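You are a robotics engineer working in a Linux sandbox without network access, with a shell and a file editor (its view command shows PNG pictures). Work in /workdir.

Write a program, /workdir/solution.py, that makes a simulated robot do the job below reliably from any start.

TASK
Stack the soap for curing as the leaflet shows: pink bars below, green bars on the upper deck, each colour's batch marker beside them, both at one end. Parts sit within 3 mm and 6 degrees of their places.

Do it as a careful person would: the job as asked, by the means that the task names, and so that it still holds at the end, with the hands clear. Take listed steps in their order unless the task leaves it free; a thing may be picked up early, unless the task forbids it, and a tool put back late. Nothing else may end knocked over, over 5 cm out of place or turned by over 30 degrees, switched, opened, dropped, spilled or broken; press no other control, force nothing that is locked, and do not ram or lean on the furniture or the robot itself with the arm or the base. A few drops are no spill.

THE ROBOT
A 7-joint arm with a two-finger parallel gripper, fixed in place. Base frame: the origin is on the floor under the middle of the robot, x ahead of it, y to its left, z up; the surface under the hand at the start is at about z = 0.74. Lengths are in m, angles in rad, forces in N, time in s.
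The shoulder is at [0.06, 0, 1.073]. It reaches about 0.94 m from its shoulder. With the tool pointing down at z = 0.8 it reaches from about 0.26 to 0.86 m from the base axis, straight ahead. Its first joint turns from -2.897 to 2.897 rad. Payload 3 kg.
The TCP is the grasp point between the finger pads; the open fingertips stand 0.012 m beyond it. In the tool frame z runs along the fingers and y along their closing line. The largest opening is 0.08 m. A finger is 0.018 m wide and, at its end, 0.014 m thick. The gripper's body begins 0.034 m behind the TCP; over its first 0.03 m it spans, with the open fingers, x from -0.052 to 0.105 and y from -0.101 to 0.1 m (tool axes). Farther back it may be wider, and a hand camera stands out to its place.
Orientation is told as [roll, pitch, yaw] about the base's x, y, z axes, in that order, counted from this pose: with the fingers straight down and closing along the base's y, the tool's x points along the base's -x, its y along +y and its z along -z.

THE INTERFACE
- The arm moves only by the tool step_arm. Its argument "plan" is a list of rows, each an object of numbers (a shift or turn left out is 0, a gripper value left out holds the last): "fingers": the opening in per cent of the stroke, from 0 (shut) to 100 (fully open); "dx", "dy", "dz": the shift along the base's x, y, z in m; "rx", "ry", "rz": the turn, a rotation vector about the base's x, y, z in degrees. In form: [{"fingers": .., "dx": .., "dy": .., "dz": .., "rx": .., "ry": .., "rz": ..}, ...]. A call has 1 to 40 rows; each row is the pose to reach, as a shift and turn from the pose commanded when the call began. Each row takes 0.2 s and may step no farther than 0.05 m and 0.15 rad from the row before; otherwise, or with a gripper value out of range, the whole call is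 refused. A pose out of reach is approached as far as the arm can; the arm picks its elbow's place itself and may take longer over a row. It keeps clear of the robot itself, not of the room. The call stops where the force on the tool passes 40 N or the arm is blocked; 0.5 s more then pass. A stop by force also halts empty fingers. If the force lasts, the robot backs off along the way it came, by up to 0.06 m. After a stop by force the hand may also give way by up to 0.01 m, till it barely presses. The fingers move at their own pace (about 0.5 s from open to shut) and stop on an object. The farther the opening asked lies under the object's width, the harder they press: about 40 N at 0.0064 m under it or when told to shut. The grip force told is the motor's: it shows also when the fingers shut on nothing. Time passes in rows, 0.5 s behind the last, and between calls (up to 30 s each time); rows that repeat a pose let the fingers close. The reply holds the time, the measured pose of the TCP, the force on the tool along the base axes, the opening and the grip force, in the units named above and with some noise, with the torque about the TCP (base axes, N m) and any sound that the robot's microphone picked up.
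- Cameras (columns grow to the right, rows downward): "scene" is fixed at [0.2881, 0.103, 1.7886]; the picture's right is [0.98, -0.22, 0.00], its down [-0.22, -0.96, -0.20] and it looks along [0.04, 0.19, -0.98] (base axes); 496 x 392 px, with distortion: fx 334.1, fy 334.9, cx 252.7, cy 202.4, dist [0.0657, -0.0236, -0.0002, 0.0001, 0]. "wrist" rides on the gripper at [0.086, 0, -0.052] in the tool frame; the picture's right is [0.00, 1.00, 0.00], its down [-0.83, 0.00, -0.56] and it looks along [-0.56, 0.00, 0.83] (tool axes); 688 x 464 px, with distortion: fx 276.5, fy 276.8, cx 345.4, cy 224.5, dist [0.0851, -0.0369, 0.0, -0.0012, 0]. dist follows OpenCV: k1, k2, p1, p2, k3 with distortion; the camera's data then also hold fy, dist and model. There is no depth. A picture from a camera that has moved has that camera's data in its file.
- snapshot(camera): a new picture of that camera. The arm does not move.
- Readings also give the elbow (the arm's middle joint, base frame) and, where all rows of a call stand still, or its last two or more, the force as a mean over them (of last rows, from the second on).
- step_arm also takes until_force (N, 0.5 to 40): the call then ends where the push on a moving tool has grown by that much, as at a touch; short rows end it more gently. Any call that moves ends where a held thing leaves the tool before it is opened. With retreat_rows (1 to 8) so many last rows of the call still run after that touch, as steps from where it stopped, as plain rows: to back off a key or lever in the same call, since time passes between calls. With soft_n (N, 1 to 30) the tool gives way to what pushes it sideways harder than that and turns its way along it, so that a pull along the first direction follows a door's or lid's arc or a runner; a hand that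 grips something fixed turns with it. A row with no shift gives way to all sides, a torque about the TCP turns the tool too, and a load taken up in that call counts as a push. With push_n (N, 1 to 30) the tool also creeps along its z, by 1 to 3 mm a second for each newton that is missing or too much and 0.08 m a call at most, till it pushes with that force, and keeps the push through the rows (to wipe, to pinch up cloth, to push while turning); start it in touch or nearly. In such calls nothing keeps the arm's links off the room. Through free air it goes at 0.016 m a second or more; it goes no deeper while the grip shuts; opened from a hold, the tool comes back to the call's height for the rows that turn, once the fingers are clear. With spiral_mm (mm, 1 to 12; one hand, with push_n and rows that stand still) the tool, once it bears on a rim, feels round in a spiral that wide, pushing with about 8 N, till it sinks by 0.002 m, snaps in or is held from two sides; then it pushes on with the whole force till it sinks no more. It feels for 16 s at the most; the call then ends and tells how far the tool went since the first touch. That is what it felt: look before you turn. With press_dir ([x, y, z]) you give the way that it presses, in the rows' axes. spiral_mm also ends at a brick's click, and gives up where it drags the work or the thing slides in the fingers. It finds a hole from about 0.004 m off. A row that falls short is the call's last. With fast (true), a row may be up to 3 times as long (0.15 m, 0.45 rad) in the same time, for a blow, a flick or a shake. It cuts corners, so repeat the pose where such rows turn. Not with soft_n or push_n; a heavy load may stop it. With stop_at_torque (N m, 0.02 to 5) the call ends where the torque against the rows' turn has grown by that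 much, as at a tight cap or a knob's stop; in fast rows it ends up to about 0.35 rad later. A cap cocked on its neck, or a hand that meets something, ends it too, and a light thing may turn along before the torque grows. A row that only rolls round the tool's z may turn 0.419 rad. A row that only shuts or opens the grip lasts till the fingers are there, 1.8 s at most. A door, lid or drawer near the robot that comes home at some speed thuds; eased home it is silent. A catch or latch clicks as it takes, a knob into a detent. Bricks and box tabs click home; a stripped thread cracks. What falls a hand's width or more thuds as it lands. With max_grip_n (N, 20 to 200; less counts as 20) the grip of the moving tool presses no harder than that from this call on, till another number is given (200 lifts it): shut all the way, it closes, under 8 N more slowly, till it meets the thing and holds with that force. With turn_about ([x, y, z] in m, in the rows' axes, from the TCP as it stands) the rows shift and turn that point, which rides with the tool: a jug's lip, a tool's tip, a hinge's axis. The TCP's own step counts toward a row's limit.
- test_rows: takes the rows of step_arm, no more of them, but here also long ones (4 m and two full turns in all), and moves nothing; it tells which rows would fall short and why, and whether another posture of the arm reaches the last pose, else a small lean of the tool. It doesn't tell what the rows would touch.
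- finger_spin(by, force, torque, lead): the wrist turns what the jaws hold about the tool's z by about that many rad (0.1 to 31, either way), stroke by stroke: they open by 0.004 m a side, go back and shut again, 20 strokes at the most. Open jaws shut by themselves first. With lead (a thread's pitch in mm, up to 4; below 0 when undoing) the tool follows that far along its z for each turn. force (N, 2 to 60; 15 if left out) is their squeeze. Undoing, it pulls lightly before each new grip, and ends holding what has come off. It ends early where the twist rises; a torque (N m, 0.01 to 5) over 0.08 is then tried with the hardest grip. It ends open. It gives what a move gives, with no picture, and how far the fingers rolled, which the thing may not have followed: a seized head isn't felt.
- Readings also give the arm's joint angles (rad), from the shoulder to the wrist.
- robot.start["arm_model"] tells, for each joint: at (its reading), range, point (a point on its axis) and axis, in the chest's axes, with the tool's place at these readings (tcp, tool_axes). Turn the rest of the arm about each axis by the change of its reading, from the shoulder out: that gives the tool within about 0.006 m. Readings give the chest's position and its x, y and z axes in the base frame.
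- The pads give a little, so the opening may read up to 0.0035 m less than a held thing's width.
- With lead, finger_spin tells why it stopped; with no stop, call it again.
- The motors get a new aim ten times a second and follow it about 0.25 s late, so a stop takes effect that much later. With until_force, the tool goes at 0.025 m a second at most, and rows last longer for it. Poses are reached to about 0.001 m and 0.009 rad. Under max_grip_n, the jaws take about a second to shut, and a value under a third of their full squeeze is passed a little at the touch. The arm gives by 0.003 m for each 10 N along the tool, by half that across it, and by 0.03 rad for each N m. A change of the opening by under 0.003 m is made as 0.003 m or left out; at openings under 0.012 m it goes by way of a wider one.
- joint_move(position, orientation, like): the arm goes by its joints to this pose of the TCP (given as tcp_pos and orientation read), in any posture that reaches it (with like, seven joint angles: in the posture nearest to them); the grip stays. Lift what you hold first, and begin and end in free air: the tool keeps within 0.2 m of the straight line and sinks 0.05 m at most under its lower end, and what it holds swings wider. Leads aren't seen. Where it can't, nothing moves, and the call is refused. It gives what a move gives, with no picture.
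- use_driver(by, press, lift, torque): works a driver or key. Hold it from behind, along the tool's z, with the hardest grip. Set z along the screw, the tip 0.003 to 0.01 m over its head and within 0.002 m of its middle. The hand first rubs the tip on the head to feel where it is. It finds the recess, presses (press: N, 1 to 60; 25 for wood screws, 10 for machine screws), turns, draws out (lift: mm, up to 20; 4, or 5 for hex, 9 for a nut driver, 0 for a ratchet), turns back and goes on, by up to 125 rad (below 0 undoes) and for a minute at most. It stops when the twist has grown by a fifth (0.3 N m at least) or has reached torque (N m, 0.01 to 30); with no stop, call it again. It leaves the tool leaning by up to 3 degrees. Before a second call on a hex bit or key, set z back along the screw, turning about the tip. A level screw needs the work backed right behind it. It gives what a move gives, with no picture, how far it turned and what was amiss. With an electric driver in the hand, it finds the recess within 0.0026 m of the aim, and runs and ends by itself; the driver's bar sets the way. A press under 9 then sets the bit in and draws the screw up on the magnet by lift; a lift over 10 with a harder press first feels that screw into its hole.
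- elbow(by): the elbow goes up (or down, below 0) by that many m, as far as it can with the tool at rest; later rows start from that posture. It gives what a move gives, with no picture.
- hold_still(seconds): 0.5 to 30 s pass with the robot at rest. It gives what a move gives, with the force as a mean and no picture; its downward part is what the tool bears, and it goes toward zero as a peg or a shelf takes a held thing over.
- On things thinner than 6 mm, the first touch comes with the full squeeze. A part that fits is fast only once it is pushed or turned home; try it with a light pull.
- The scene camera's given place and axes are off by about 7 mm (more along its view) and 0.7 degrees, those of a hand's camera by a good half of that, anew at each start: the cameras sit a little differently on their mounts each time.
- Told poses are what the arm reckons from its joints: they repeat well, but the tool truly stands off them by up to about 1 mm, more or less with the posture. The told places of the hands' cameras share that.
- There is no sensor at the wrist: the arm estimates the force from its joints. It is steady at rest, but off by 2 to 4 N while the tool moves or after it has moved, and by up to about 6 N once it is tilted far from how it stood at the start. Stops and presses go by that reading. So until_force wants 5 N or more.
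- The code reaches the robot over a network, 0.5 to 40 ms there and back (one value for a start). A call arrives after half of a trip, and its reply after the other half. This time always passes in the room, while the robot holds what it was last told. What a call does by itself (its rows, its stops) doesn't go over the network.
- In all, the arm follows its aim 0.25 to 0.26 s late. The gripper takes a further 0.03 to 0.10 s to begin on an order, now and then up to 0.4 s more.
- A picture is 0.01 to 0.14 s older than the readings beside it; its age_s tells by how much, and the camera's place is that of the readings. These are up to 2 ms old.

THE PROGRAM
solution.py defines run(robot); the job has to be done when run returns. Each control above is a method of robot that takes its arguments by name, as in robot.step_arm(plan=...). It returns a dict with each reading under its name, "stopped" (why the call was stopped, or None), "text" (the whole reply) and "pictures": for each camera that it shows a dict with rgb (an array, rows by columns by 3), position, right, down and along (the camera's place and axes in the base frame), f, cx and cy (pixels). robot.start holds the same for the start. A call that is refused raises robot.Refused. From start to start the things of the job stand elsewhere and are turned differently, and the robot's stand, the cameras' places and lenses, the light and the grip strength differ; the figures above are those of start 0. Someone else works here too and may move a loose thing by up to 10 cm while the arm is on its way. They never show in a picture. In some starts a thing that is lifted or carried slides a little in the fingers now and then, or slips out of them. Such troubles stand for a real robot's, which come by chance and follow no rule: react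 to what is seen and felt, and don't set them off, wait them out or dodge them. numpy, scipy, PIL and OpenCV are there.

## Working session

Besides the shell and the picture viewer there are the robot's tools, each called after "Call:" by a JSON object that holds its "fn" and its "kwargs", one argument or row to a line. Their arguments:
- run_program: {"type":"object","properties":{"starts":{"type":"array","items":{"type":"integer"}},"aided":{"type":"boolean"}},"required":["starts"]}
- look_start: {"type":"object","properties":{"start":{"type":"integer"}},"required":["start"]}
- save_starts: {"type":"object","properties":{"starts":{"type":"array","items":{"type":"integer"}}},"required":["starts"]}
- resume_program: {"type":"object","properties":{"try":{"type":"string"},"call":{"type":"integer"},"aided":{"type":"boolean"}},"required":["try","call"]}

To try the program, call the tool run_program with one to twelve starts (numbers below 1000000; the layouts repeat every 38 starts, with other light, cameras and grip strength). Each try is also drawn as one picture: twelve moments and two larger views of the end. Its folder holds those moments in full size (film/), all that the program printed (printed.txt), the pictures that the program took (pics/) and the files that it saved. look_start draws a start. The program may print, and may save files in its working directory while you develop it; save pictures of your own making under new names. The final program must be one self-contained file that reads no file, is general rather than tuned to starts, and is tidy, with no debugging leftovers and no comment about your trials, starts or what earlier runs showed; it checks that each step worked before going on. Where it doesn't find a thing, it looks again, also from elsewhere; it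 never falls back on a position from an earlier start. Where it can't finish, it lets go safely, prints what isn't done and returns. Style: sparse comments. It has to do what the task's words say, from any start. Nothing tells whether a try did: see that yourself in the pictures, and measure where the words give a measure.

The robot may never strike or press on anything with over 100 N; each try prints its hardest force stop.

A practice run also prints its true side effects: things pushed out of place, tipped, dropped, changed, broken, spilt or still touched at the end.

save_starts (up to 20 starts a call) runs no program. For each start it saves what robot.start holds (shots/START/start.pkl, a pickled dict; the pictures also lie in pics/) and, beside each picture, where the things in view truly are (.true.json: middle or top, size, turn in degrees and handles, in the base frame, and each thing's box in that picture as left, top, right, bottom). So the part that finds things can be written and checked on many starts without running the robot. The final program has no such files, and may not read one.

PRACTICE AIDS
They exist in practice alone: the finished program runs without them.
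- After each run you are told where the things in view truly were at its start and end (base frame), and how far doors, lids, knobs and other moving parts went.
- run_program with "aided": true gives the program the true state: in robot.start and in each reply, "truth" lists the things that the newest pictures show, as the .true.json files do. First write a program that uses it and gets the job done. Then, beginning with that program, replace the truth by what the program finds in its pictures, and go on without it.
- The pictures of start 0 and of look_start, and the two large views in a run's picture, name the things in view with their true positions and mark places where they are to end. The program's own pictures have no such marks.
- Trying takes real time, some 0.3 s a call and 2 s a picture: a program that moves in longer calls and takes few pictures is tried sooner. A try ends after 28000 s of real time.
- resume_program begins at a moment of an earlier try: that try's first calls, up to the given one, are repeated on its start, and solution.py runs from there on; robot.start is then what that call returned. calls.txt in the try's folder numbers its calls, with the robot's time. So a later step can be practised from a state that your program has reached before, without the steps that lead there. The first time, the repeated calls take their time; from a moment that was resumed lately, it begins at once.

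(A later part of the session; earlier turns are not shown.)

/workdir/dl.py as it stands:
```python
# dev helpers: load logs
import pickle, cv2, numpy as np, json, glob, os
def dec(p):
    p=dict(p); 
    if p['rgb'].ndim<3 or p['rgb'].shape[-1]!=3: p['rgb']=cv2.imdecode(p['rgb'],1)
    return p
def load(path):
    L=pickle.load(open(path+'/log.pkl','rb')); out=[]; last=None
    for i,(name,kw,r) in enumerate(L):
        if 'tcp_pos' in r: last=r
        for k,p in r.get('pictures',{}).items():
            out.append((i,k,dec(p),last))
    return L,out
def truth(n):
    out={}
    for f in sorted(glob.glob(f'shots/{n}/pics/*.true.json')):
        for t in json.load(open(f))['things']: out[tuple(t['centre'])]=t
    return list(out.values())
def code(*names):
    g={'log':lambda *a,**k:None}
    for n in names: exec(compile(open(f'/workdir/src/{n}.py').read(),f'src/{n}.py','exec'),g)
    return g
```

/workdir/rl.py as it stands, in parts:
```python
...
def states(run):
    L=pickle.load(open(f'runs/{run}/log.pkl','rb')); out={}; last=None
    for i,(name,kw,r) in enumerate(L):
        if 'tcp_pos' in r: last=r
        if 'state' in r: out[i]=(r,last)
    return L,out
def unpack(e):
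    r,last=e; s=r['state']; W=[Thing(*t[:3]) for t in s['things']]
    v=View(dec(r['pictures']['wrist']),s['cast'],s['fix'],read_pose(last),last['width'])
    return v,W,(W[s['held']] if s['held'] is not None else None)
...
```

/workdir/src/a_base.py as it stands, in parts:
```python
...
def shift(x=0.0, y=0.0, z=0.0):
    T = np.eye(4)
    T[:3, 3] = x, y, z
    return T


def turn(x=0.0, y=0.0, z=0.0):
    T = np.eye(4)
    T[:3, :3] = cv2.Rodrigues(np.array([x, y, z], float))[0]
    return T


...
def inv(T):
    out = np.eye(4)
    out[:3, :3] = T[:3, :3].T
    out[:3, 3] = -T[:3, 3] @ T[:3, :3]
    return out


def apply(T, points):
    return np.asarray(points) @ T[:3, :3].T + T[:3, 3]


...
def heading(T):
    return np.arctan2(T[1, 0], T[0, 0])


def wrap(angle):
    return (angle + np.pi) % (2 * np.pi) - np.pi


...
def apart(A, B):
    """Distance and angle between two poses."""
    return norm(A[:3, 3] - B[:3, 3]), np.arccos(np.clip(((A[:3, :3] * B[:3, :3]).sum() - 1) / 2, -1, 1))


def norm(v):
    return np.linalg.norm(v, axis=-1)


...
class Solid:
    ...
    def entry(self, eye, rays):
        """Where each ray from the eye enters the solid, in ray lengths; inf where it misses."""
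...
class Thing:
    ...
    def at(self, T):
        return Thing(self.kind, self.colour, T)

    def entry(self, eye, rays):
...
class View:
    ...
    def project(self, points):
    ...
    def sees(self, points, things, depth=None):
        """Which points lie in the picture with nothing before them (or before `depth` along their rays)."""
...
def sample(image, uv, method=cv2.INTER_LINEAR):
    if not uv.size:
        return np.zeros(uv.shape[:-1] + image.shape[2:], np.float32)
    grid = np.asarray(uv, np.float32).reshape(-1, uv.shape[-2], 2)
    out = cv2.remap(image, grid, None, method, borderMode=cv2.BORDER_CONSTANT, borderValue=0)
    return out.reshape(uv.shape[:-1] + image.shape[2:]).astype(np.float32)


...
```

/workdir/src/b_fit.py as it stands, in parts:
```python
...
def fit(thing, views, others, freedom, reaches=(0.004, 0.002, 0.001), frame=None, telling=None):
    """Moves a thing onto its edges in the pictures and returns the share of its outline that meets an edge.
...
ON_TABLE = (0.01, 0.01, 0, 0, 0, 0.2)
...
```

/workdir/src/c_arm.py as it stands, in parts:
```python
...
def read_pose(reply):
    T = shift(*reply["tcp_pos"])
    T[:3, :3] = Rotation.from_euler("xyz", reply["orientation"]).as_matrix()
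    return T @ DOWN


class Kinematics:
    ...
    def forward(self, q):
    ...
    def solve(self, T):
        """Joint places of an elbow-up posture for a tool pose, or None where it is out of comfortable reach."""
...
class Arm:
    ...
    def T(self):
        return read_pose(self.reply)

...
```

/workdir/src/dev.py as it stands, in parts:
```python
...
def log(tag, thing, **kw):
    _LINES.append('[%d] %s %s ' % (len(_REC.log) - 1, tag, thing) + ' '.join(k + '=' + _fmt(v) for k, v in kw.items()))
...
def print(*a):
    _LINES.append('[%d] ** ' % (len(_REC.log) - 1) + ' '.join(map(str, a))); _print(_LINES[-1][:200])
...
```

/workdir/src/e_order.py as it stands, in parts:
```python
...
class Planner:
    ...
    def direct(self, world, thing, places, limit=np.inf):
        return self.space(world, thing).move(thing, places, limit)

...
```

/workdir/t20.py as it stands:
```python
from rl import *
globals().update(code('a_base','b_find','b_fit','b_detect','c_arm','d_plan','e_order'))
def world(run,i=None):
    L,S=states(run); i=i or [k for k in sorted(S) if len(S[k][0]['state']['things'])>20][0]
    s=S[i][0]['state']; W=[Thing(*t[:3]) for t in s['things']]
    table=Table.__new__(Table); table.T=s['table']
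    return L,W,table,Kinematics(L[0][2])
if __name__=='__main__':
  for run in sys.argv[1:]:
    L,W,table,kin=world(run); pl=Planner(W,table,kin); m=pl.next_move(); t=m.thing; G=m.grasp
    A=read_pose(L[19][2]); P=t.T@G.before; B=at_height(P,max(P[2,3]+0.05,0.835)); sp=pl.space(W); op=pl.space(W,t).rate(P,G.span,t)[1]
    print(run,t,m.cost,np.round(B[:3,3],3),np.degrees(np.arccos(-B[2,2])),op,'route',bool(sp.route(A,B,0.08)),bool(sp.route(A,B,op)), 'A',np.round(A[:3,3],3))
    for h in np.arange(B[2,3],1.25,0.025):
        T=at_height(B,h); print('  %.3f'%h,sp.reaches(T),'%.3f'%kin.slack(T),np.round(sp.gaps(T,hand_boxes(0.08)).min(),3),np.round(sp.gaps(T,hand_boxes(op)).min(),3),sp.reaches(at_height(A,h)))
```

View /workdir/v/a.png

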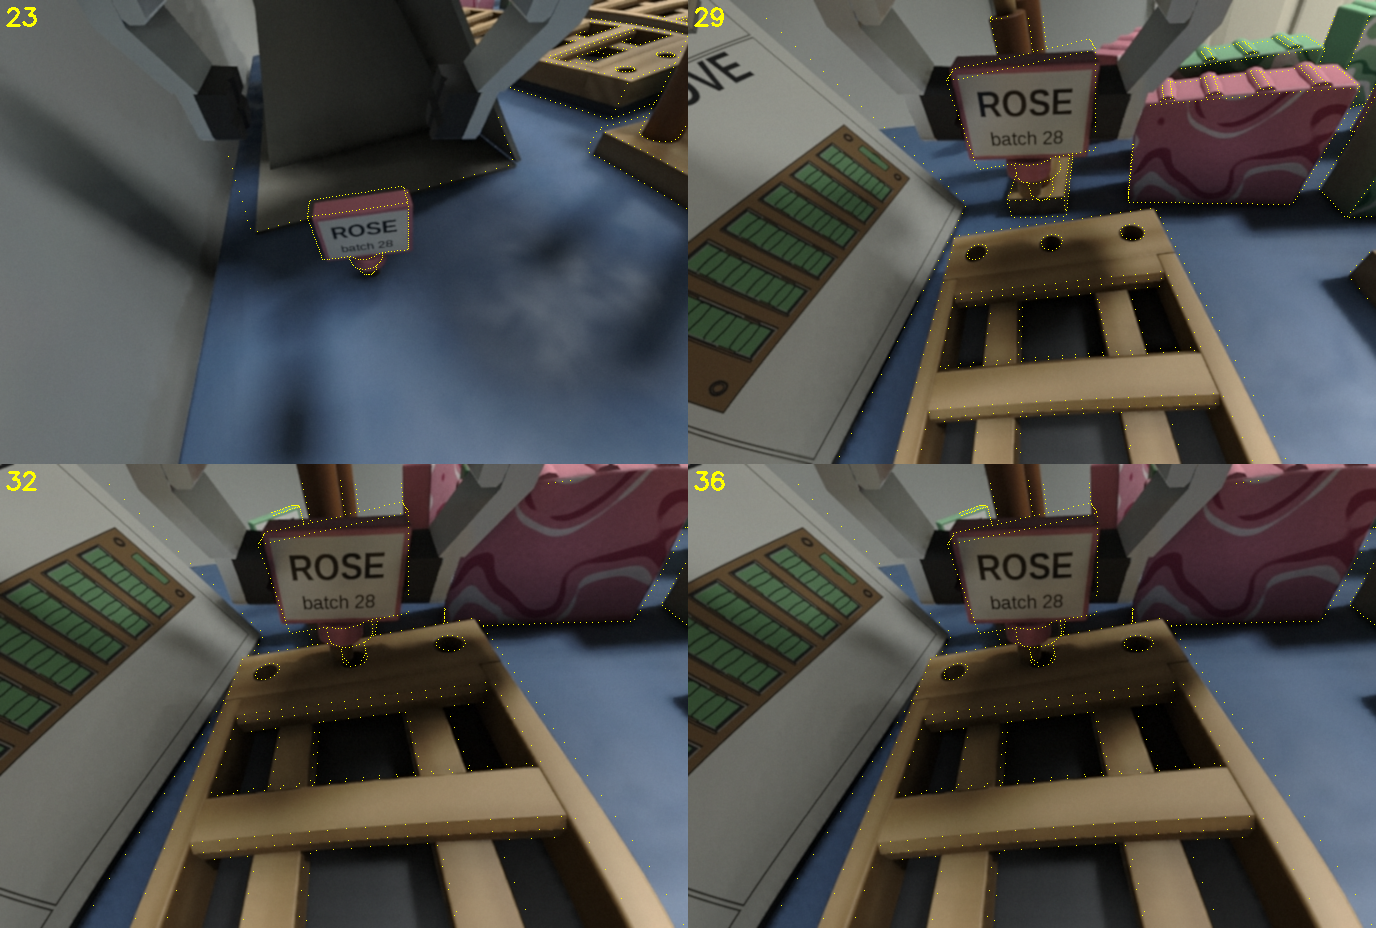

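```bash
cd /workdir; cat > t32.py <<'E'
from t20 import *
run='013_start54'
L,W,table,kin=world(run,108)
for i in (107,109,133,157,230):
    r=L[i][2]; q=np.array(r['joint angles']); T,P,ax=kin.forward(q); R=read_pose(r)
    print(i,np.round(R[:3,3],3),q,'fk err',np.round(apart(T,R),4),'elbow',r['elbow'], r['force'])
    S=kin.solve(R)
    print('  real',np.round(P[[3,5,6]],3).tolist()); print('  model',None if S is None else np.round(S[[3,5,6]],3).tolist())
    for t in W:
        c=t.cloud; line=np.linspace(P[3],P[5],30); d=norm(c[:,None]-line[None]); k=np.unravel_index(d.argmin(),d.shape)
        if d.min()<0.13: print('    ',t,np.round(t.centre,3),'d=%.3f'%d.min(),'at',k[1],'local',np.round(c[k[0]]-line[k[1]],3))
print(np.round(kin.points,3),np.round(kin.axes,2),kin.at)
print([ (str(t),np.round(apply(inv(table.T),t.centre),3).tolist(),round(np.degrees(wrap(heading(t.T)-heading(table.T))))) for t in W if t.kind in('marker','leaflet','holder')], np.round(apply(inv(table.T),kin.shoulder),3))
E
python t32.py
```

```text
107 [0.896 0.239 0.835] [ 0.363  1.285  0.028  0.806 -1.258  0.815 -1.035] fk err [0.0004 0.0015] elbow [0.364, 0.1181, 1.0829] [1.3, 1.6, -1.2]
  real [[0.364, 0.118, 1.083], [0.712, 0.257, 0.964], [0.826, 0.285, 0.89]]
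  model [[0.351, 0.148, 1.08], [0.707, 0.258, 0.956], [0.826, 0.285, 0.89]]
     post [0.75  0.182 0.804] d=0.128 at 29 local [ 0.036 -0.072 -0.1  ]
109 [0.899 0.24  0.802] [ 0.37   1.431  0.017  0.632 -1.237  0.822 -1.04 ] fk err [0.0006 0.0016] elbow [0.362, 0.1188, 1.0351] [-0.1, 1.0, -0.1]
  real [[0.362, 0.118, 1.035], [0.713, 0.258, 0.927], [0.829, 0.285, 0.856]]
  model [[0.354, 0.137, 1.037], [0.709, 0.26, 0.921], [0.829, 0.286, 0.856]]
     post [0.75  0.182 0.804] d=0.103 at 29 local [ 0.036 -0.073 -0.063]
     green bar [0.657 0.281 0.773] d=0.124 at 29 local [-0.024  0.012 -0.121]
133 [0.9   0.24  0.803] [ 0.356  1.454  0.065  0.592 -1.271  0.845 -1.059] fk err [0.001  0.0007] elbow [0.3609, 0.118, 1.028] [0.2, 0.7, -0.6]
  real [[0.361, 0.118, 1.028], [0.713, 0.259, 0.926], [0.83, 0.286, 0.857]]
  model [[0.355, 0.134, 1.032], [0.71, 0.261, 0.921], [0.83, 0.286, 0.857]]
     post [0.75  0.182 0.804] d=0.103 at 29 local [ 0.035 -0.074 -0.062]
     green bar [0.657 0.281 0.773] d=0.123 at 29 local [-0.025  0.011 -0.12 ]
157 [0.899 0.239 0.799] [ 0.328  1.443  0.14   0.62  -1.365  0.853 -1.035] fk err [0.001  0.0026] elbow [0.363, 0.1151, 1.0321] [0.9, 1.5, -0.6]
  real [[0.363, 0.115, 1.032], [0.713, 0.257, 0.925], [0.829, 0.286, 0.854]]
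  model [[0.354, 0.136, 1.035], [0.709, 0.258, 0.918], [0.828, 0.285, 0.853]]
     post [0.75  0.182 0.804] d=0.101 at 29 local [ 0.035 -0.073 -0.061]
     green bar [0.657 0.281 0.773] d=0.122 at 29 local [-0.024  0.012 -0.119]
230 [0.895 0.239 0.844] [ 0.19   1.304  0.438  0.819 -1.635  0.972 -1.019] fk err [0.0004 0.0011] elbow [0.3721, 0.0959, 1.0839] [0.5, 0.2, -1.8]
  real [[0.372, 0.096, 1.084], [0.712, 0.258, 0.974], [0.826, 0.285, 0.899]]
  model [[0.35, 0.149, 1.087], [0.707, 0.26, 0.965], [0.826, 0.285, 0.899]]
[[ 0.06  -0.     1.073]
 [ 0.06  -0.     1.073]
 [-0.067 -0.045  1.359]
 [ 0.002 -0.018  1.394]
 [ 0.345  0.114  1.254]
 [ 0.345  0.114  1.254]
 [ 0.427  0.146  1.147]] [[ 0.    0.    1.  ]
 [-0.34  0.94  0.  ]
 [-0.4  -0.14  0.9 ]
 [-0.36  0.93 -0.01]
 [ 0.78  0.3  -0.55]
 [-0.35  0.94  0.  ]
 [ 0.    0.   -1.  ]] [ 0.34208 -0.44139  0.03456  2.58867  0.0199   0.99222  0.36285]
[('leaflet', [-0.003, 0.173, 0.133], -1), ('holder', [0.274, 0.025, 0.008], 180), ('holder', [-0.274, 0.027, 0.008], 180), ('green marker', [0.313, 0.085, 0.025], 94), ('pink marker', [-0.273, 0.19, 0.025], 150)] [-0.048 -0.664  0.333]
```

View /workdir/runs/013_start54/film.png

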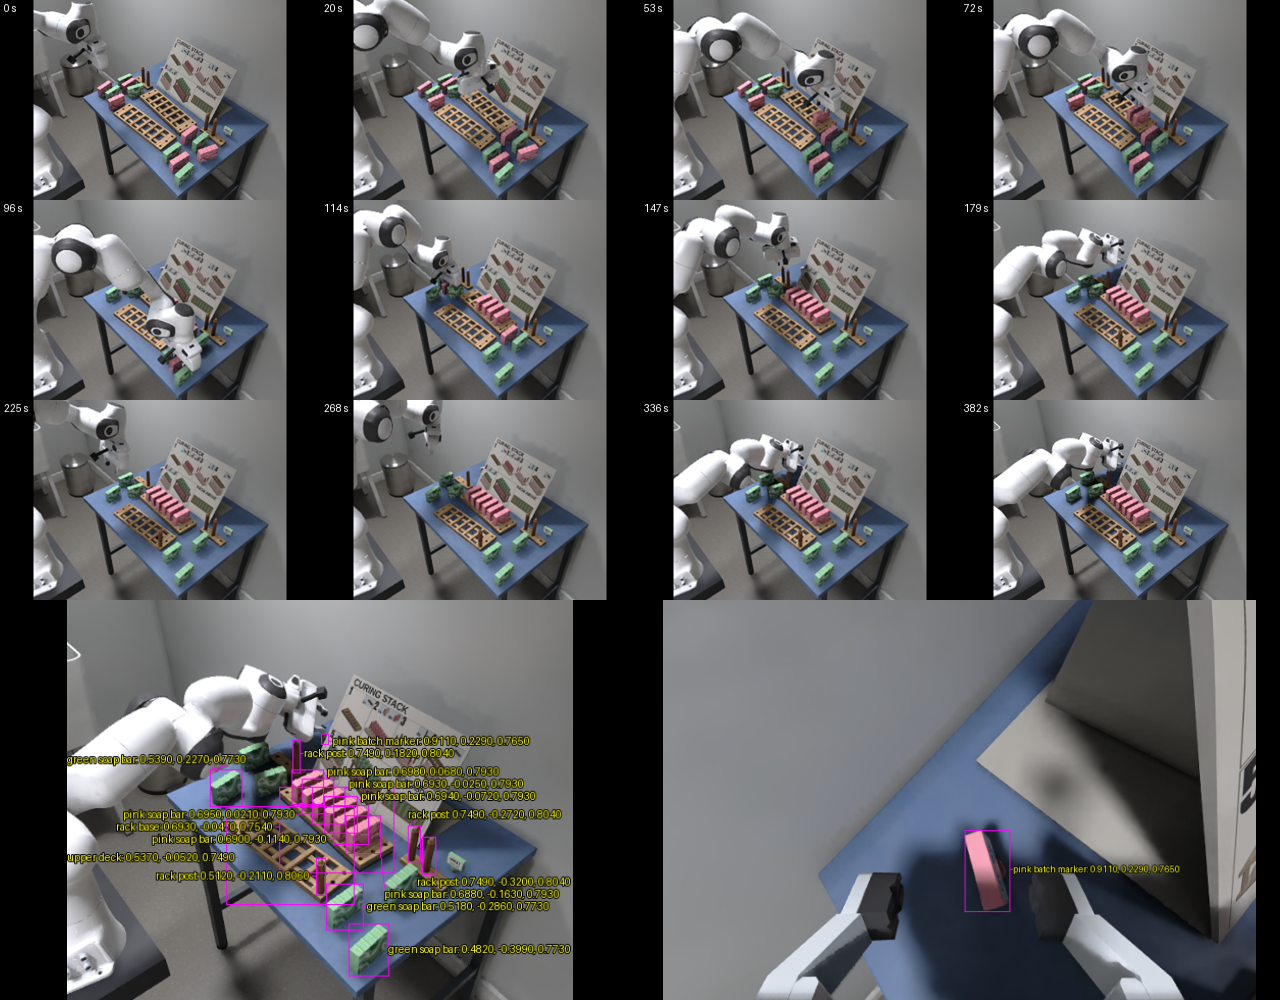

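```bash
cd /workdir; cat > t33.py <<'E'
from t20 import *
for run in ('011_start46','013_start46'):
    L,W,table,kin=world(run)
    pl=Planner(W,table,kin); t=[t for t in W if t.sort==('marker','pink')][0]
    print(run,np.round(t.T,3)[:3].tolist(),np.round(apply(inv(table.T),t.centre),3),[np.round(apply(inv(table.T),x.T[:3,3]),3) for x in W if x.kind=='leaflet'], np.round(table.T[:2,3],3),heading(table.T), np.round(apply(inv(table.T),kin.shoulder),3))
    m=pl.direct(W,t,[pl.steps[0][0]]); print(m and (m.cost,np.round(m.grasp.before,2),m.grasp.span))
E
python t33.py; grep -v "stock" runs/013_start46/log.txt | head -20 | cut -c1-150; cat t23.py; cat sim.py
```

```text
011_start46 [[0.992, 0.127, 0.0, 0.205], [-0.127, 0.992, 0.0, 0.786], [0.0, 0.0, 1.0, 0.74]] [-0.357  0.022  0.025] [array([-0.025,  0.088,  0.   ])] [0.44  0.517] -0.7903210212410574 [ 0.1   -0.633  0.333]
(np.float64(2.1475429094524277), array([[-0.98,  0.  ,  0.17,  0.  ],
       [ 0.  ,  1.  ,  0.  ,  0.  ],
       [-0.17,  0.  , -0.98,  0.05],
       [ 0.  ,  0.  ,  0.  ,  1.  ]]), 0.044)
013_start46 [[0.992, -0.039, 0.124, 0.202], [-0.128, -0.443, 0.887, 0.762], [0.02, -0.895, -0.445, 0.79]] [-0.354  0.023  0.039] [array([-0.022,  0.092,  0.   ])] [0.438 0.517] -0.7905181825636712 [ 0.101 -0.632  0.333]
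None
[20] offer pink marker at=(204.5 784.5 765.5) z=(0.0 0.0 1.0) sup=0.49 fill=0.86 seen=3.45
[20] offer pink marker at=(137.4 496.9 765.5) z=(0.0 0.0 1.0) sup=0.28 fill=0.86 seen=3.13
[20] offer pink marker at=(106.8 520.8 765.5) z=(0.0 0.0 1.0) sup=0.23 fill=0.57 seen=1.09
[20] offer pink marker at=(204.5 784.5 765.5) z=(0.0 0.0 1.0) sup=0.49 fill=0.86 seen=3.45
[20] offer pink marker at=(137.4 496.9 765.5) z=(0.0 0.0 1.0) sup=0.28 fill=0.86 seen=3.13
[20] offer pink marker at=(106.8 520.8 765.5) z=(0.0 0.0 1.0) sup=0.23 fill=0.57 seen=1.09
[20] offer pink marker at=(207.6 800.3 772.2) z=(-0.0 -0.9 0.5) sup=0.55 fill=0.83 seen=3.40
[20] offer pink marker at=(204.7 784.5 778.9) z=(-0.0 0.9 -0.5) sup=0.61 fill=0.85 seen=3.35
[20] offer pink marker at=(206.7 801.4 771.5) z=(0.0 0.9 0.4) sup=0.53 fill=0.83 seen=3.33
[20] offer pink marker at=(204.5 783.4 780.0) z=(0.0 -0.9 -0.5) sup=0.58 fill=0.87 seen=3.38
[20] offer pink marker at=(207.3 801.2 770.4) z=(0.0 0.9 0.5) sup=0.54 fill=0.82 seen=3.34
[20] offer pink marker at=(204.7 784.5 778.8) z=(0.0 -0.9 -0.4) sup=0.60 fill=0.86 seen=3.41
[20] offer pink marker at=(207.8 801.4 769.9) z=(0.0 0.9 0.5) sup=0.55 fill=0.82 seen=3.37
[20] offer pink marker at=(204.8 784.5 778.7) z=(0.0 -0.9 -0.4) sup=0.60 fill=0.86 seen=3.41
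[20] MOVE pink bar cost=1.31 to=('bar', 'pink')
[22] locate pink bar kept=0.32 best=0.87 moved=1.4mm/0.8°
[24] grip pink bar width=26.00 off=(-0.2 -0.3 -0.3) r=(0.1 0.0 -0.0)
[27] load pink bar first=0.59 sup=0.95 d=(2.4 0.0 -1.7) r=(0.0 -0.9 0.0)
[27] locate base kept=0.69 best=0.67 moved=0.3mm/0.0°
[29] down pink bar off=(-3.6 -0.4 -13.0) r=(0.0 -0.1 -0.3) touched=True short=0.23 f=(-0.5 -0.9 -0.6)
import sys,time
from dl import *
globals().update(code('a_base','b_find','b_fit','b_detect','c_arm','d_plan','e_order'))
WS=pickle.load(open('worlds.pkl','rb'))
def get(n):
    st,W,tb,A=WS[n]; table=Table.__new__(Table); table.T=tb.copy()
    return [Thing(k,c,T.copy()) for k,c,T in W],table,Kinematics(st),A
def best(sp,t,ways):
    first=np.array([g.cost for g in ways])+sp.strain(t.T@np.array([g.before for g in ways]),t.centre)
    for i in np.argsort(first):
        if not np.isfinite(first[i]): return None
        if np.isfinite(sp.rate(t.T@ways[i].before,ways[i].span,t)[0]): return first[i],ways[i]
if __name__=='__main__':
    rng=np.random.default_rng(int(sys.argv[1])); bad=[]; N=int(sys.argv[2]); print(len(GRASPS['marker']))
    for k in range(N):
        n=rng.integers(20); W,table,kin,A=get(n); fixed=[t for t in W if t.kind not in('bar','marker','post')]
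        while True:
            x,y,yaw=rng.choice((-1,1))*rng.uniform(.255,.37),rng.uniform(0.09,.215),rng.uniform(0,np.pi)
            t=Thing('marker','pink',table.T@shift(x,y)@turn(z=yaw)); r=norm((t.centre-kin.shoulder)[:2])
            if min(q.distance(t.cloud).min() for q in fixed)>0.012 and r<0.89: break
        b=best(Space(fixed,table,kin),t,GRASPS['marker'])
        if not b: bad.append((int(n),round(x,3),round(y,3),round(yaw/DEG),round(r,3),round(W[2].distance(t.centre[None])[0],3)))
    print(len(bad),'of',N); [print(*b) for b in bad]
# dry run: real planner, routes and arm code on a perfect arm, no pictures
import sys,time
from dl import *
G=code('a_base','b_find','b_fit','b_detect','c_arm','d_plan','e_order','f_job'); globals().update(G)
WS=pickle.load(open('worlds.pkl','rb'))
def get(n):
    st,W,tb,A=WS[n]; table=Table.__new__(Table); table.T=tb.copy()
    return [Thing(k,c,T.copy()) for k,c,T in W],table,st,A
class Fake:
    class Refused(Exception): pass
    def __init__(s,st,A): s.start=st; s.T=A; s.width=0.08; s.rows=0
    def reply(s): return dict(tcp_pos=s.T[:3,3].tolist(),orientation=Rotation.from_matrix((s.T@inv(DOWN))[:3,:3]).as_euler('xyz').tolist(),width=s.width,stopped=None,force=[0,0,0])
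    def step_arm(s,plan,**k):
        P=T0=s.T
        for r in plan:
            T=shift(*(T0[:3,3]+[r['dx'],r['dy'],r['dz']]))@turn(*(np.array([r['rx'],r['ry'],r['rz']])*DEG))@shift(*-T0[:3,3])@T0
            d,a=apart(P,T); assert d<=0.05 and a<=0.15,(d,a); P=T; s.rows+=1
            if 'fingers' in r: s.width=r['fingers']*0.0008 or s.job.expect
        s.T=P; return s.reply()
class Dry(Job):
    def __init__(s,W,table,st,A):
        s.robot=Fake(st,A); s.robot.job=s; s.arm=Arm(s.robot); s.arm.reply=s.robot.reply(); s.arm.aim=A; s.kinematics=s.arm.kinematics
        s.mount=shift(0.086,0,-0.052); s.mount[:3,:3]=np.array([[0,1,0],[-.829,0,-.559],[-.559,0,.829]]).T
        s.things=W; s.planner=Planner(W,table,s.kinematics); s.held=s.grasp=s.origin=s.in_hand=None
        s.moves,s.alarms,s.redone=0,Counter(),Counter(); s.out=[]; s.t=time.time()
    def look(s):
        if s.held: s.held.T=s.arm.T@s.in_hand
    watch_load=look
    def first_survey(s): pass
    def take_stock(s,views): return True
    def check(s,*a): pass
    def locate(s,*a): pass
    def inspect(s,thing):
        if not thing.done: thing.place=None
    def lower(s,move,offset):
        s.arm.move(move.goal@inv(s.in_hand)); return 0
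    def pick(s,m):
        s.expect=m.grasp.width; t=m.thing; ln=lambda T:round(np.degrees(np.arccos(min(1,-T[2,2])))); l=(ln(t.T@m.grasp.before),ln(m.goal@m.grasp.after)); dt=time.time()-s.t; s.t=time.time()
        s.out.append((t.colour[0] if t.kind in('bar','marker') else '')+t.kind[0].upper()+(f'{m.cost:.0f}' if m.cost>3.5 else '')+(f'/{l[0]},{l[1]}' if sum(l)>22 else '')+('' if m.place.wants else '>'+getattr(m.place.support,'kind','table'))+(f'({dt:.0f}s)' if dt>8 else ''))
        Job.pick(s,m)
def dry(W,table,st,A,quiet=False):
    j=Dry(W,table,st,A); G['print']=lambda *a:j.out.append('!'+a[0][:22]); t0=time.time()
    try: j.work(); ok=True
    except (Failure,Setback) as e: j.out.append('FAIL '+str(e)); ok=False
    out=[o for o in j.out if o not in('pB','gB','P','D','pM','gM')]
    return ok,f'{j.moves} moves {time.time()-t0:.0f}s {j.robot.rows} rows '+' '.join(out),j
if __name__=='__main__':
    for n in map(int,sys.argv[1:]): print(n,dry(*get(n))[1],flush=True)
```

```bash
cd /workdir; cat > t34.py <<'E'
from rl import *
for run in sorted(glob.glob('runs/013*')):
    L=pickle.load(open(f'{run}/log.pkl','rb')); kin=Kinematics(L[0][2])
    R=[r for n,k,r in L if 'joint angles' in r]; Q=np.array([r['joint angles'] for r in R]); d=[];e=[]
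    for r in R[::3]:
        S=kin.solve(read_pose(r))
        if S is not None:
            P=kin.forward(np.array(r['joint angles']))[1]; d.append(norm(S[3]-P[3])); e.append(norm(S[5]-P[5]))
    print(run,'q3',np.round(np.percentile(Q[:,2],[0,10,50,90,100]),2),'q5',np.round(np.percentile(Q[:,4],[0,50,100]),2),'elbow err',np.round(np.percentile(d,[50,90,100]),3),'wrist',np.round(np.percentile(e,[50,90,100]),3),'min elbow z',min(r['elbow'][2] for r in R))
E
python t34.py
```

```text
runs/013_start42 q3 [-1.22 -0.7  -0.46 -0.13  0.22] q5 [-0.82  0.25  0.94] elbow err [0.042 0.083 0.113] wrist [0.017 0.033 0.051] min elbow z 1.1369
runs/013_start44 q3 [-0.72 -0.42 -0.26 -0.06  0.11] q5 [-0.8   0.21  1.06] elbow err [0.032 0.056 0.089] wrist [0.011 0.018 0.053] min elbow z 1.0628
runs/013_start46 q3 [0.   0.31 0.58 0.73 0.99] q5 [-1.02 -0.52  0.23] elbow err [0.086 0.104 0.118] wrist [0.029 0.034 0.046] min elbow z 1.186
runs/013_start49 q3 [-0.61 -0.43 -0.35  0.92  1.47] q5 [-1.    0.44  0.59] elbow err [0.066 0.164 0.183] wrist [0.031 0.049 0.061] min elbow z 1.1231
runs/013_start50 q3 [-0.36 -0.14  0.1   0.45  0.64] q5 [-0.56 -0.06  0.55] elbow err [0.018 0.051 0.088] wrist [0.006 0.017 0.034] min elbow z 1.0471
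runs/013_start53 q3 [-0.34 -0.22  0.03  0.33  0.62] q5 [-0.59  0.    0.54] elbow err [0.012 0.038 0.055] wrist [0.004 0.014 0.027] min elbow z 1.072
runs/013_start54 q3 [-0.32 -0.22  0.04  0.41  0.67] q5 [-1.67  0.01  0.33] elbow err [0.019 0.04  0.048] wrist [0.006 0.011 0.017] min elbow z 1.021
runs/013_start57 q3 [-0.46 -0.01  0.28  0.93  2.45] q5 [-1.1  -0.12  1.9 ] elbow err [0.024 0.067 0.146] wrist [0.008 0.02  0.065] min elbow z 1.0551
```

```bash
cd /workdir; python rl.py 013_start57 293,298,303,306,311,349 2
```

```text
Traceback (most recent call last):
  File "/workdir/rl.py", line 25, in <module>
    v,W,h=unpack(S[i]); im=draw(v,W); cv2.putText(im,str(i),(5,25),0,0.8,(0,255,255),2); ims.append(im)
                 ~^^^
KeyError: 293
```

View /workdir/v/a.png

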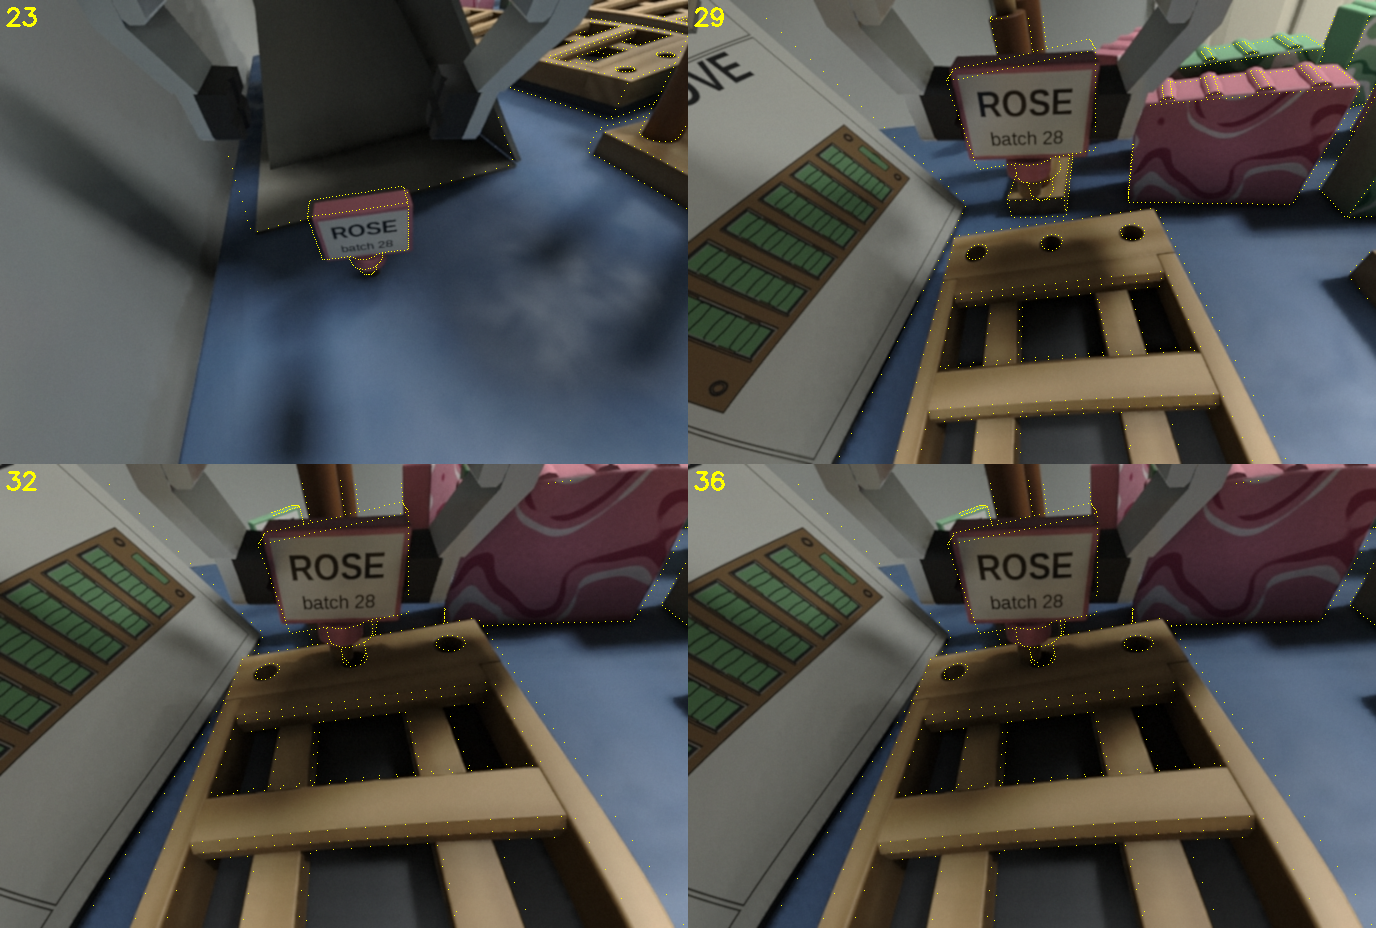

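```bash
cd /workdir; python rl.py 013_start57 292,298,303,305,311,349 2 && echo ok
```

```text
ok
```

View /workdir/v/a.png

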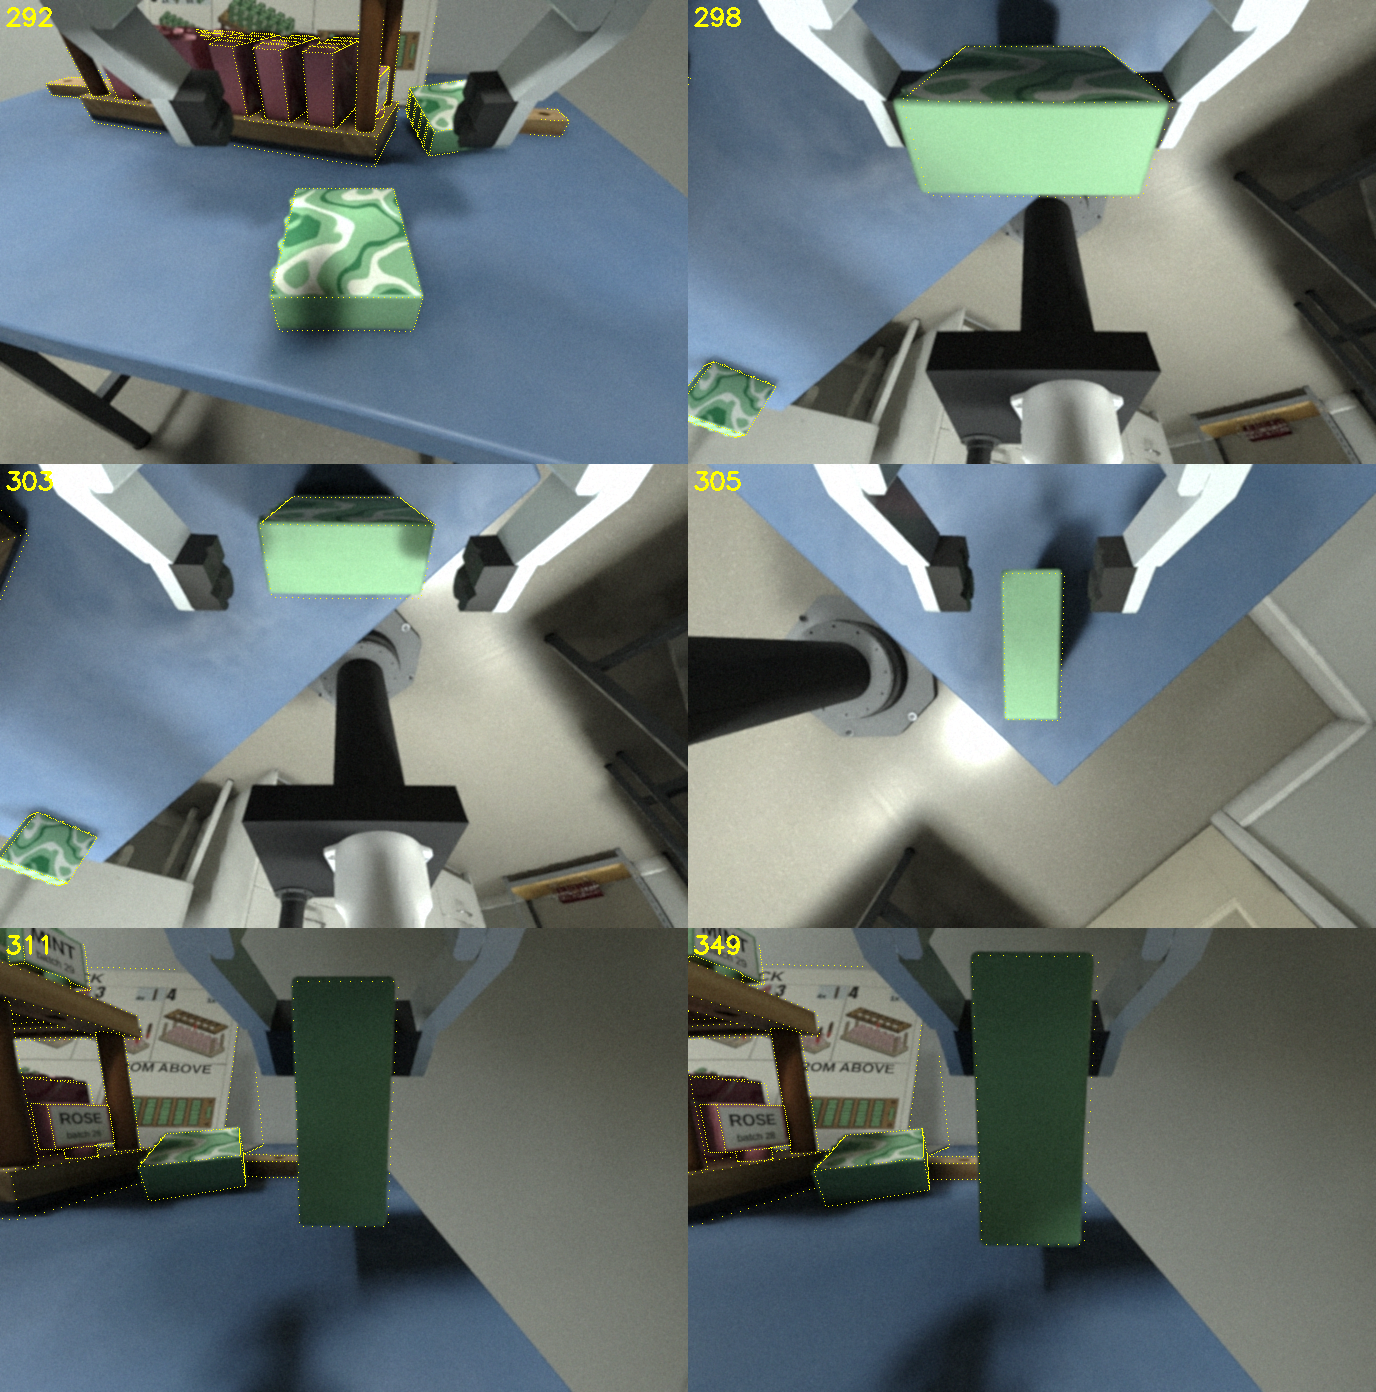

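```bash
cd /workdir; cp -r src src_013; cat > t35.py <<'E'
from rl import *
def ridging(thing, views, others):
    """How strongly the pattern of the ridges repeats along a bar's top."""
    ys = np.arange(-0.04, 0.04, 0.001) + 0.0005
    lines = np.array([[(x, y, z) for y in ys] for x in (-0.0125, -0.005, 0.005, 0.0125) for z in (0.0645, 0.0655)])
    strengths = []
    for view in views:
        for line in apply(thing.T, lines):
            if view.sees(line + 0.003 * thing.T[:3, 2], others).mean() > 0.95 and np.isinf(thing.entry(view.eye, line + 0.003*thing.T[:3,2] - view.eye).clip(0,None) / (thing.entry(view.eye, line + 0.003*thing.T[:3,2] - view.eye) < 1)).mean() > 0.9:
                periods = np.log(sample(view.rgb, view.project(line)) + 10.0).reshape(4, 20, 3)
                periods -= periods.mean(1, keepdims=True)
                strengths.append(periods.mean(0).var() - periods.var(0).mean() / 3)
    return strengths
np.seterr(all='ignore')
FLIP=shift(z=0.066)@turn(y=np.pi)
import re
for run in sys.argv[1:]:
    L,S=states(run); out=[]
    for line in open(f'runs/{run}/log.txt'):
        m=re.match(r'\[(\d+)\] (locate|put) (\w+) bar',line)
        if not m: continue
        i=int(m[1]); v,W,h=unpack(S[i]); tool=v.tool
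        t=min((t for t in W if t.kind=='bar'),key=lambda t:norm(t.centre-tool[:3,3])); others=[o for o in W if o is not t]
        fit(t,[v],others,ON_TABLE); a=ridging(t,[v],others); b=ridging(t.at(t.T@FLIP),[v],others)
        f=lambda s:'%d:%.1f/%.1f'%(len(s),1000*np.mean(s),1000*max(s)) if s else '-'
        out.append(f'{i}{m[2][0]}{m[3][0]}{"" if t.upright else "*"} {f(a)} {f(b)}')
    print(run,' | '.join(out))
E
python t35.py 013_start57 013_start53 013_start42 013_start44 013_start50
```

```text
013_start57 35lp 8:-0.0/3.5 - | 45pp 8:0.1/1.3 - | 47lp 8:1.5/2.8 - | 57pp 8:-1.4/0.9 - | 59lp 8:-7.3/2.7 - | 69pp 8:-2.1/0.5 - | 71lp 8:-1.6/0.9 - | 81pp 8:-2.9/-0.0 - | 83lp 8:-0.6/4.3 - | 93pp 8:1.4/3.6 - | 95lp 8:5.1/7.0 - | 105pp 8:-2.0/0.6 - | 197lg 8:3.2/4.6 - | 207pg 8:0.4/1.0 - | 209lg 8:2.4/4.4 - | 237lg 8:-2.0/2.2 - | 247pg 8:-0.3/1.3 - | 249lg 8:-7.9/2.8 - | 277lg 8:4.0/7.3 - | 290pg 8:0.3/0.9 - | 292lg* 3:14.8/22.0 2:-9.0/-7.9 | 303pg* 2:5.7/7.3 2:-0.8/-0.6 | 305lg* - - | 341pg* - - | 343lg* - -
013_start53 37lp 8:1.3/3.3 - | 47pp 8:-4.0/-2.2 - | 49lp 8:-7.2/-1.3 - | 59pp 8:-5.8/-0.1 - | 61lp 8:-6.2/-0.5 - | 71pp 8:-10.2/-4.6 - | 73lp 8:0.3/1.2 - | 83pp 8:-6.4/-3.9 - | 85lp 8:4.4/6.5 - | 95pp 8:1.6/3.4 - | 97lp 8:-10.0/-2.8 - | 107pp 8:-11.6/-6.7 - | 109lg 8:3.5/8.7 - | 119pg 8:0.3/4.2 - | 194lg 8:1.6/2.9 - | 222lg 8:-5.1/-0.9 - | 232pg 8:-4.2/0.1 - | 234lg 8:1.4/3.9 - | 244pg 8:-6.1/-2.7 - | 246lg 8:0.7/6.1 - | 261pg 8:-7.0/-0.2 - | 263lg 8:0.5/3.6 -
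013_start42 40lp 8:4.7/6.8 - | 50pp 8:0.5/1.7 - | 52lp 8:-7.3/-0.5 - | 62pp 8:0.0/0.7 - | 64lp 8:-11.6/1.3 - | 74pp 8:-0.1/1.3 - | 76lp 8:-10.2/-1.8 - | 86pp 8:-1.9/-0.4 - | 88lp 8:3.8/8.4 - | 98pp 8:0.9/4.4 - | 100lp 8:0.2/4.0 - | 110pp 8:-5.1/-1.3 - | 186lg 8:1.2/4.9 - | 196pg 8:-1.8/0.4 - | 198lg 8:4.5/7.9 - | 208pg 8:-4.6/1.3 - | 210lg 8:-12.3/-3.1 - | 220pg 8:-7.8/-0.4 - | 222lg 8:-13.5/-6.0 - | 232pg 8:-7.5/0.9 - | 235lg 8:1.9/4.1 - | 246pg 8:-7.5/-3.3 - | 248lg 8:3.4/5.7 - | 258pg 8:5.5/9.6 -
013_start44 22lp 8:-3.0/-0.1 - | 32pp 8:3.6/6.0 - | 34lp 8:3.2/5.1 - | 44pp 8:1.3/4.2 - | 46lp 8:-7.6/-3.1 - | 56pp 8:0.1/2.8 - | 58lp 8:-11.1/1.8 - | 68pp 8:-0.3/2.6 - | 70lp 8:-6.1/0.6 - | 80pp 8:-1.1/1.1 - | 82lp 8:0.3/2.0 - | 96pp 8:-8.6/-1.6 - | 110lg 8:-7.8/-2.7 - | 121pg 8:1.2/2.2 - | 317lg 8:-0.2/5.7 - | 350lg 8:-11.5/-4.6 - | 360pg 8:2.4/4.0 - | 362lg 8:1.5/4.5 - | 372pg 8:1.7/3.1 - | 374lg 8:-6.8/-1.3 - | 384pg 8:0.8/3.9 - | 386lg 8:-4.2/3.3 - | 419lg 8:1.4/5.2 - | 430pg 8:0.1/1.8 -
013_start50 35lp 8:-4.0/3.7 - | 45pp 8:-0.1/1.1 - | 47lp 8:-11.7/-3.5 - | 57pp 8:-1.2/0.2 - | 59lp 8:-1.7/2.0 - | 69pp 8:-2.4/1.2 - | 71lp 8:0.4/3.7 - | 81pp 8:-4.5/-0.4 - | 83lp 8:9.9/15.8 - | 93pp 8:-4.5/-1.7 - | 95lp 8:1.6/6.9 - | 105pp 8:-8.7/1.3 - | 107lg 8:0.5/6.0 - | 118pg 8:-1.8/2.3 - | 120lg 8:-15.0/-4.4 - | 130pg 8:-3.8/8.0 - | 204lg 8:-7.7/2.7 - | 214pg 8:-2.5/0.6 - | 216lg 8:-7.8/1.3 - | 249lg 8:-4.5/4.2 - | 259pg 8:-3.8/1.9 - | 261lg 8:-0.9/4.1 - | 271pg 8:-5.7/-0.9 - | 273lg 8:3.1/6.9 - | 283pg 8:-11.8/-4.6 - | 285lg 8:0.5/1.7 - | 295pg 8:4.5/6.5 - | 297lg 8:-0.3/4.9 - | 307pg 8:-15.0/-9.8 -
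```

```bash
cd /workdir; cat > t36.py <<'E'
from rl import *
import re
rows=[]
for run in sys.argv[1:]:
    L,S=states(run); ims=[]
    for line in open(f'runs/{run}/log.txt'):
        m=re.match(r'\[(\d+)\] (locate|put) (\w+) bar',line)
        if not m: continue
        i=int(m[1]); v,W,h=unpack(S[i]); tool=v.tool
        t=min((t for t in W if t.kind=='bar'),key=lambda t:norm(t.centre-tool[:3,3])); others=[o for o in W if o is not t]
        fit(t,[v],others,ON_TABLE)
        g=np.stack(np.meshgrid(np.arange(-0.018,0.018,0.0005),np.arange(-0.05,0.05,0.0005),[0.065]),-1)[:,:,0]
        ims.append(sample(v.rgb,v.project(apply(t.T,g)),cv2.INTER_CUBIC).astype(np.uint8))
    rows.append(np.hstack((ims[:8]+ims[-10:])))
cv2.imwrite('v/a.png',np.vstack(rows)[...,::-1])
E
python t36.py 013_start57 013_start53 013_start42 013_start50 && echo ok
```

```text
ok
```

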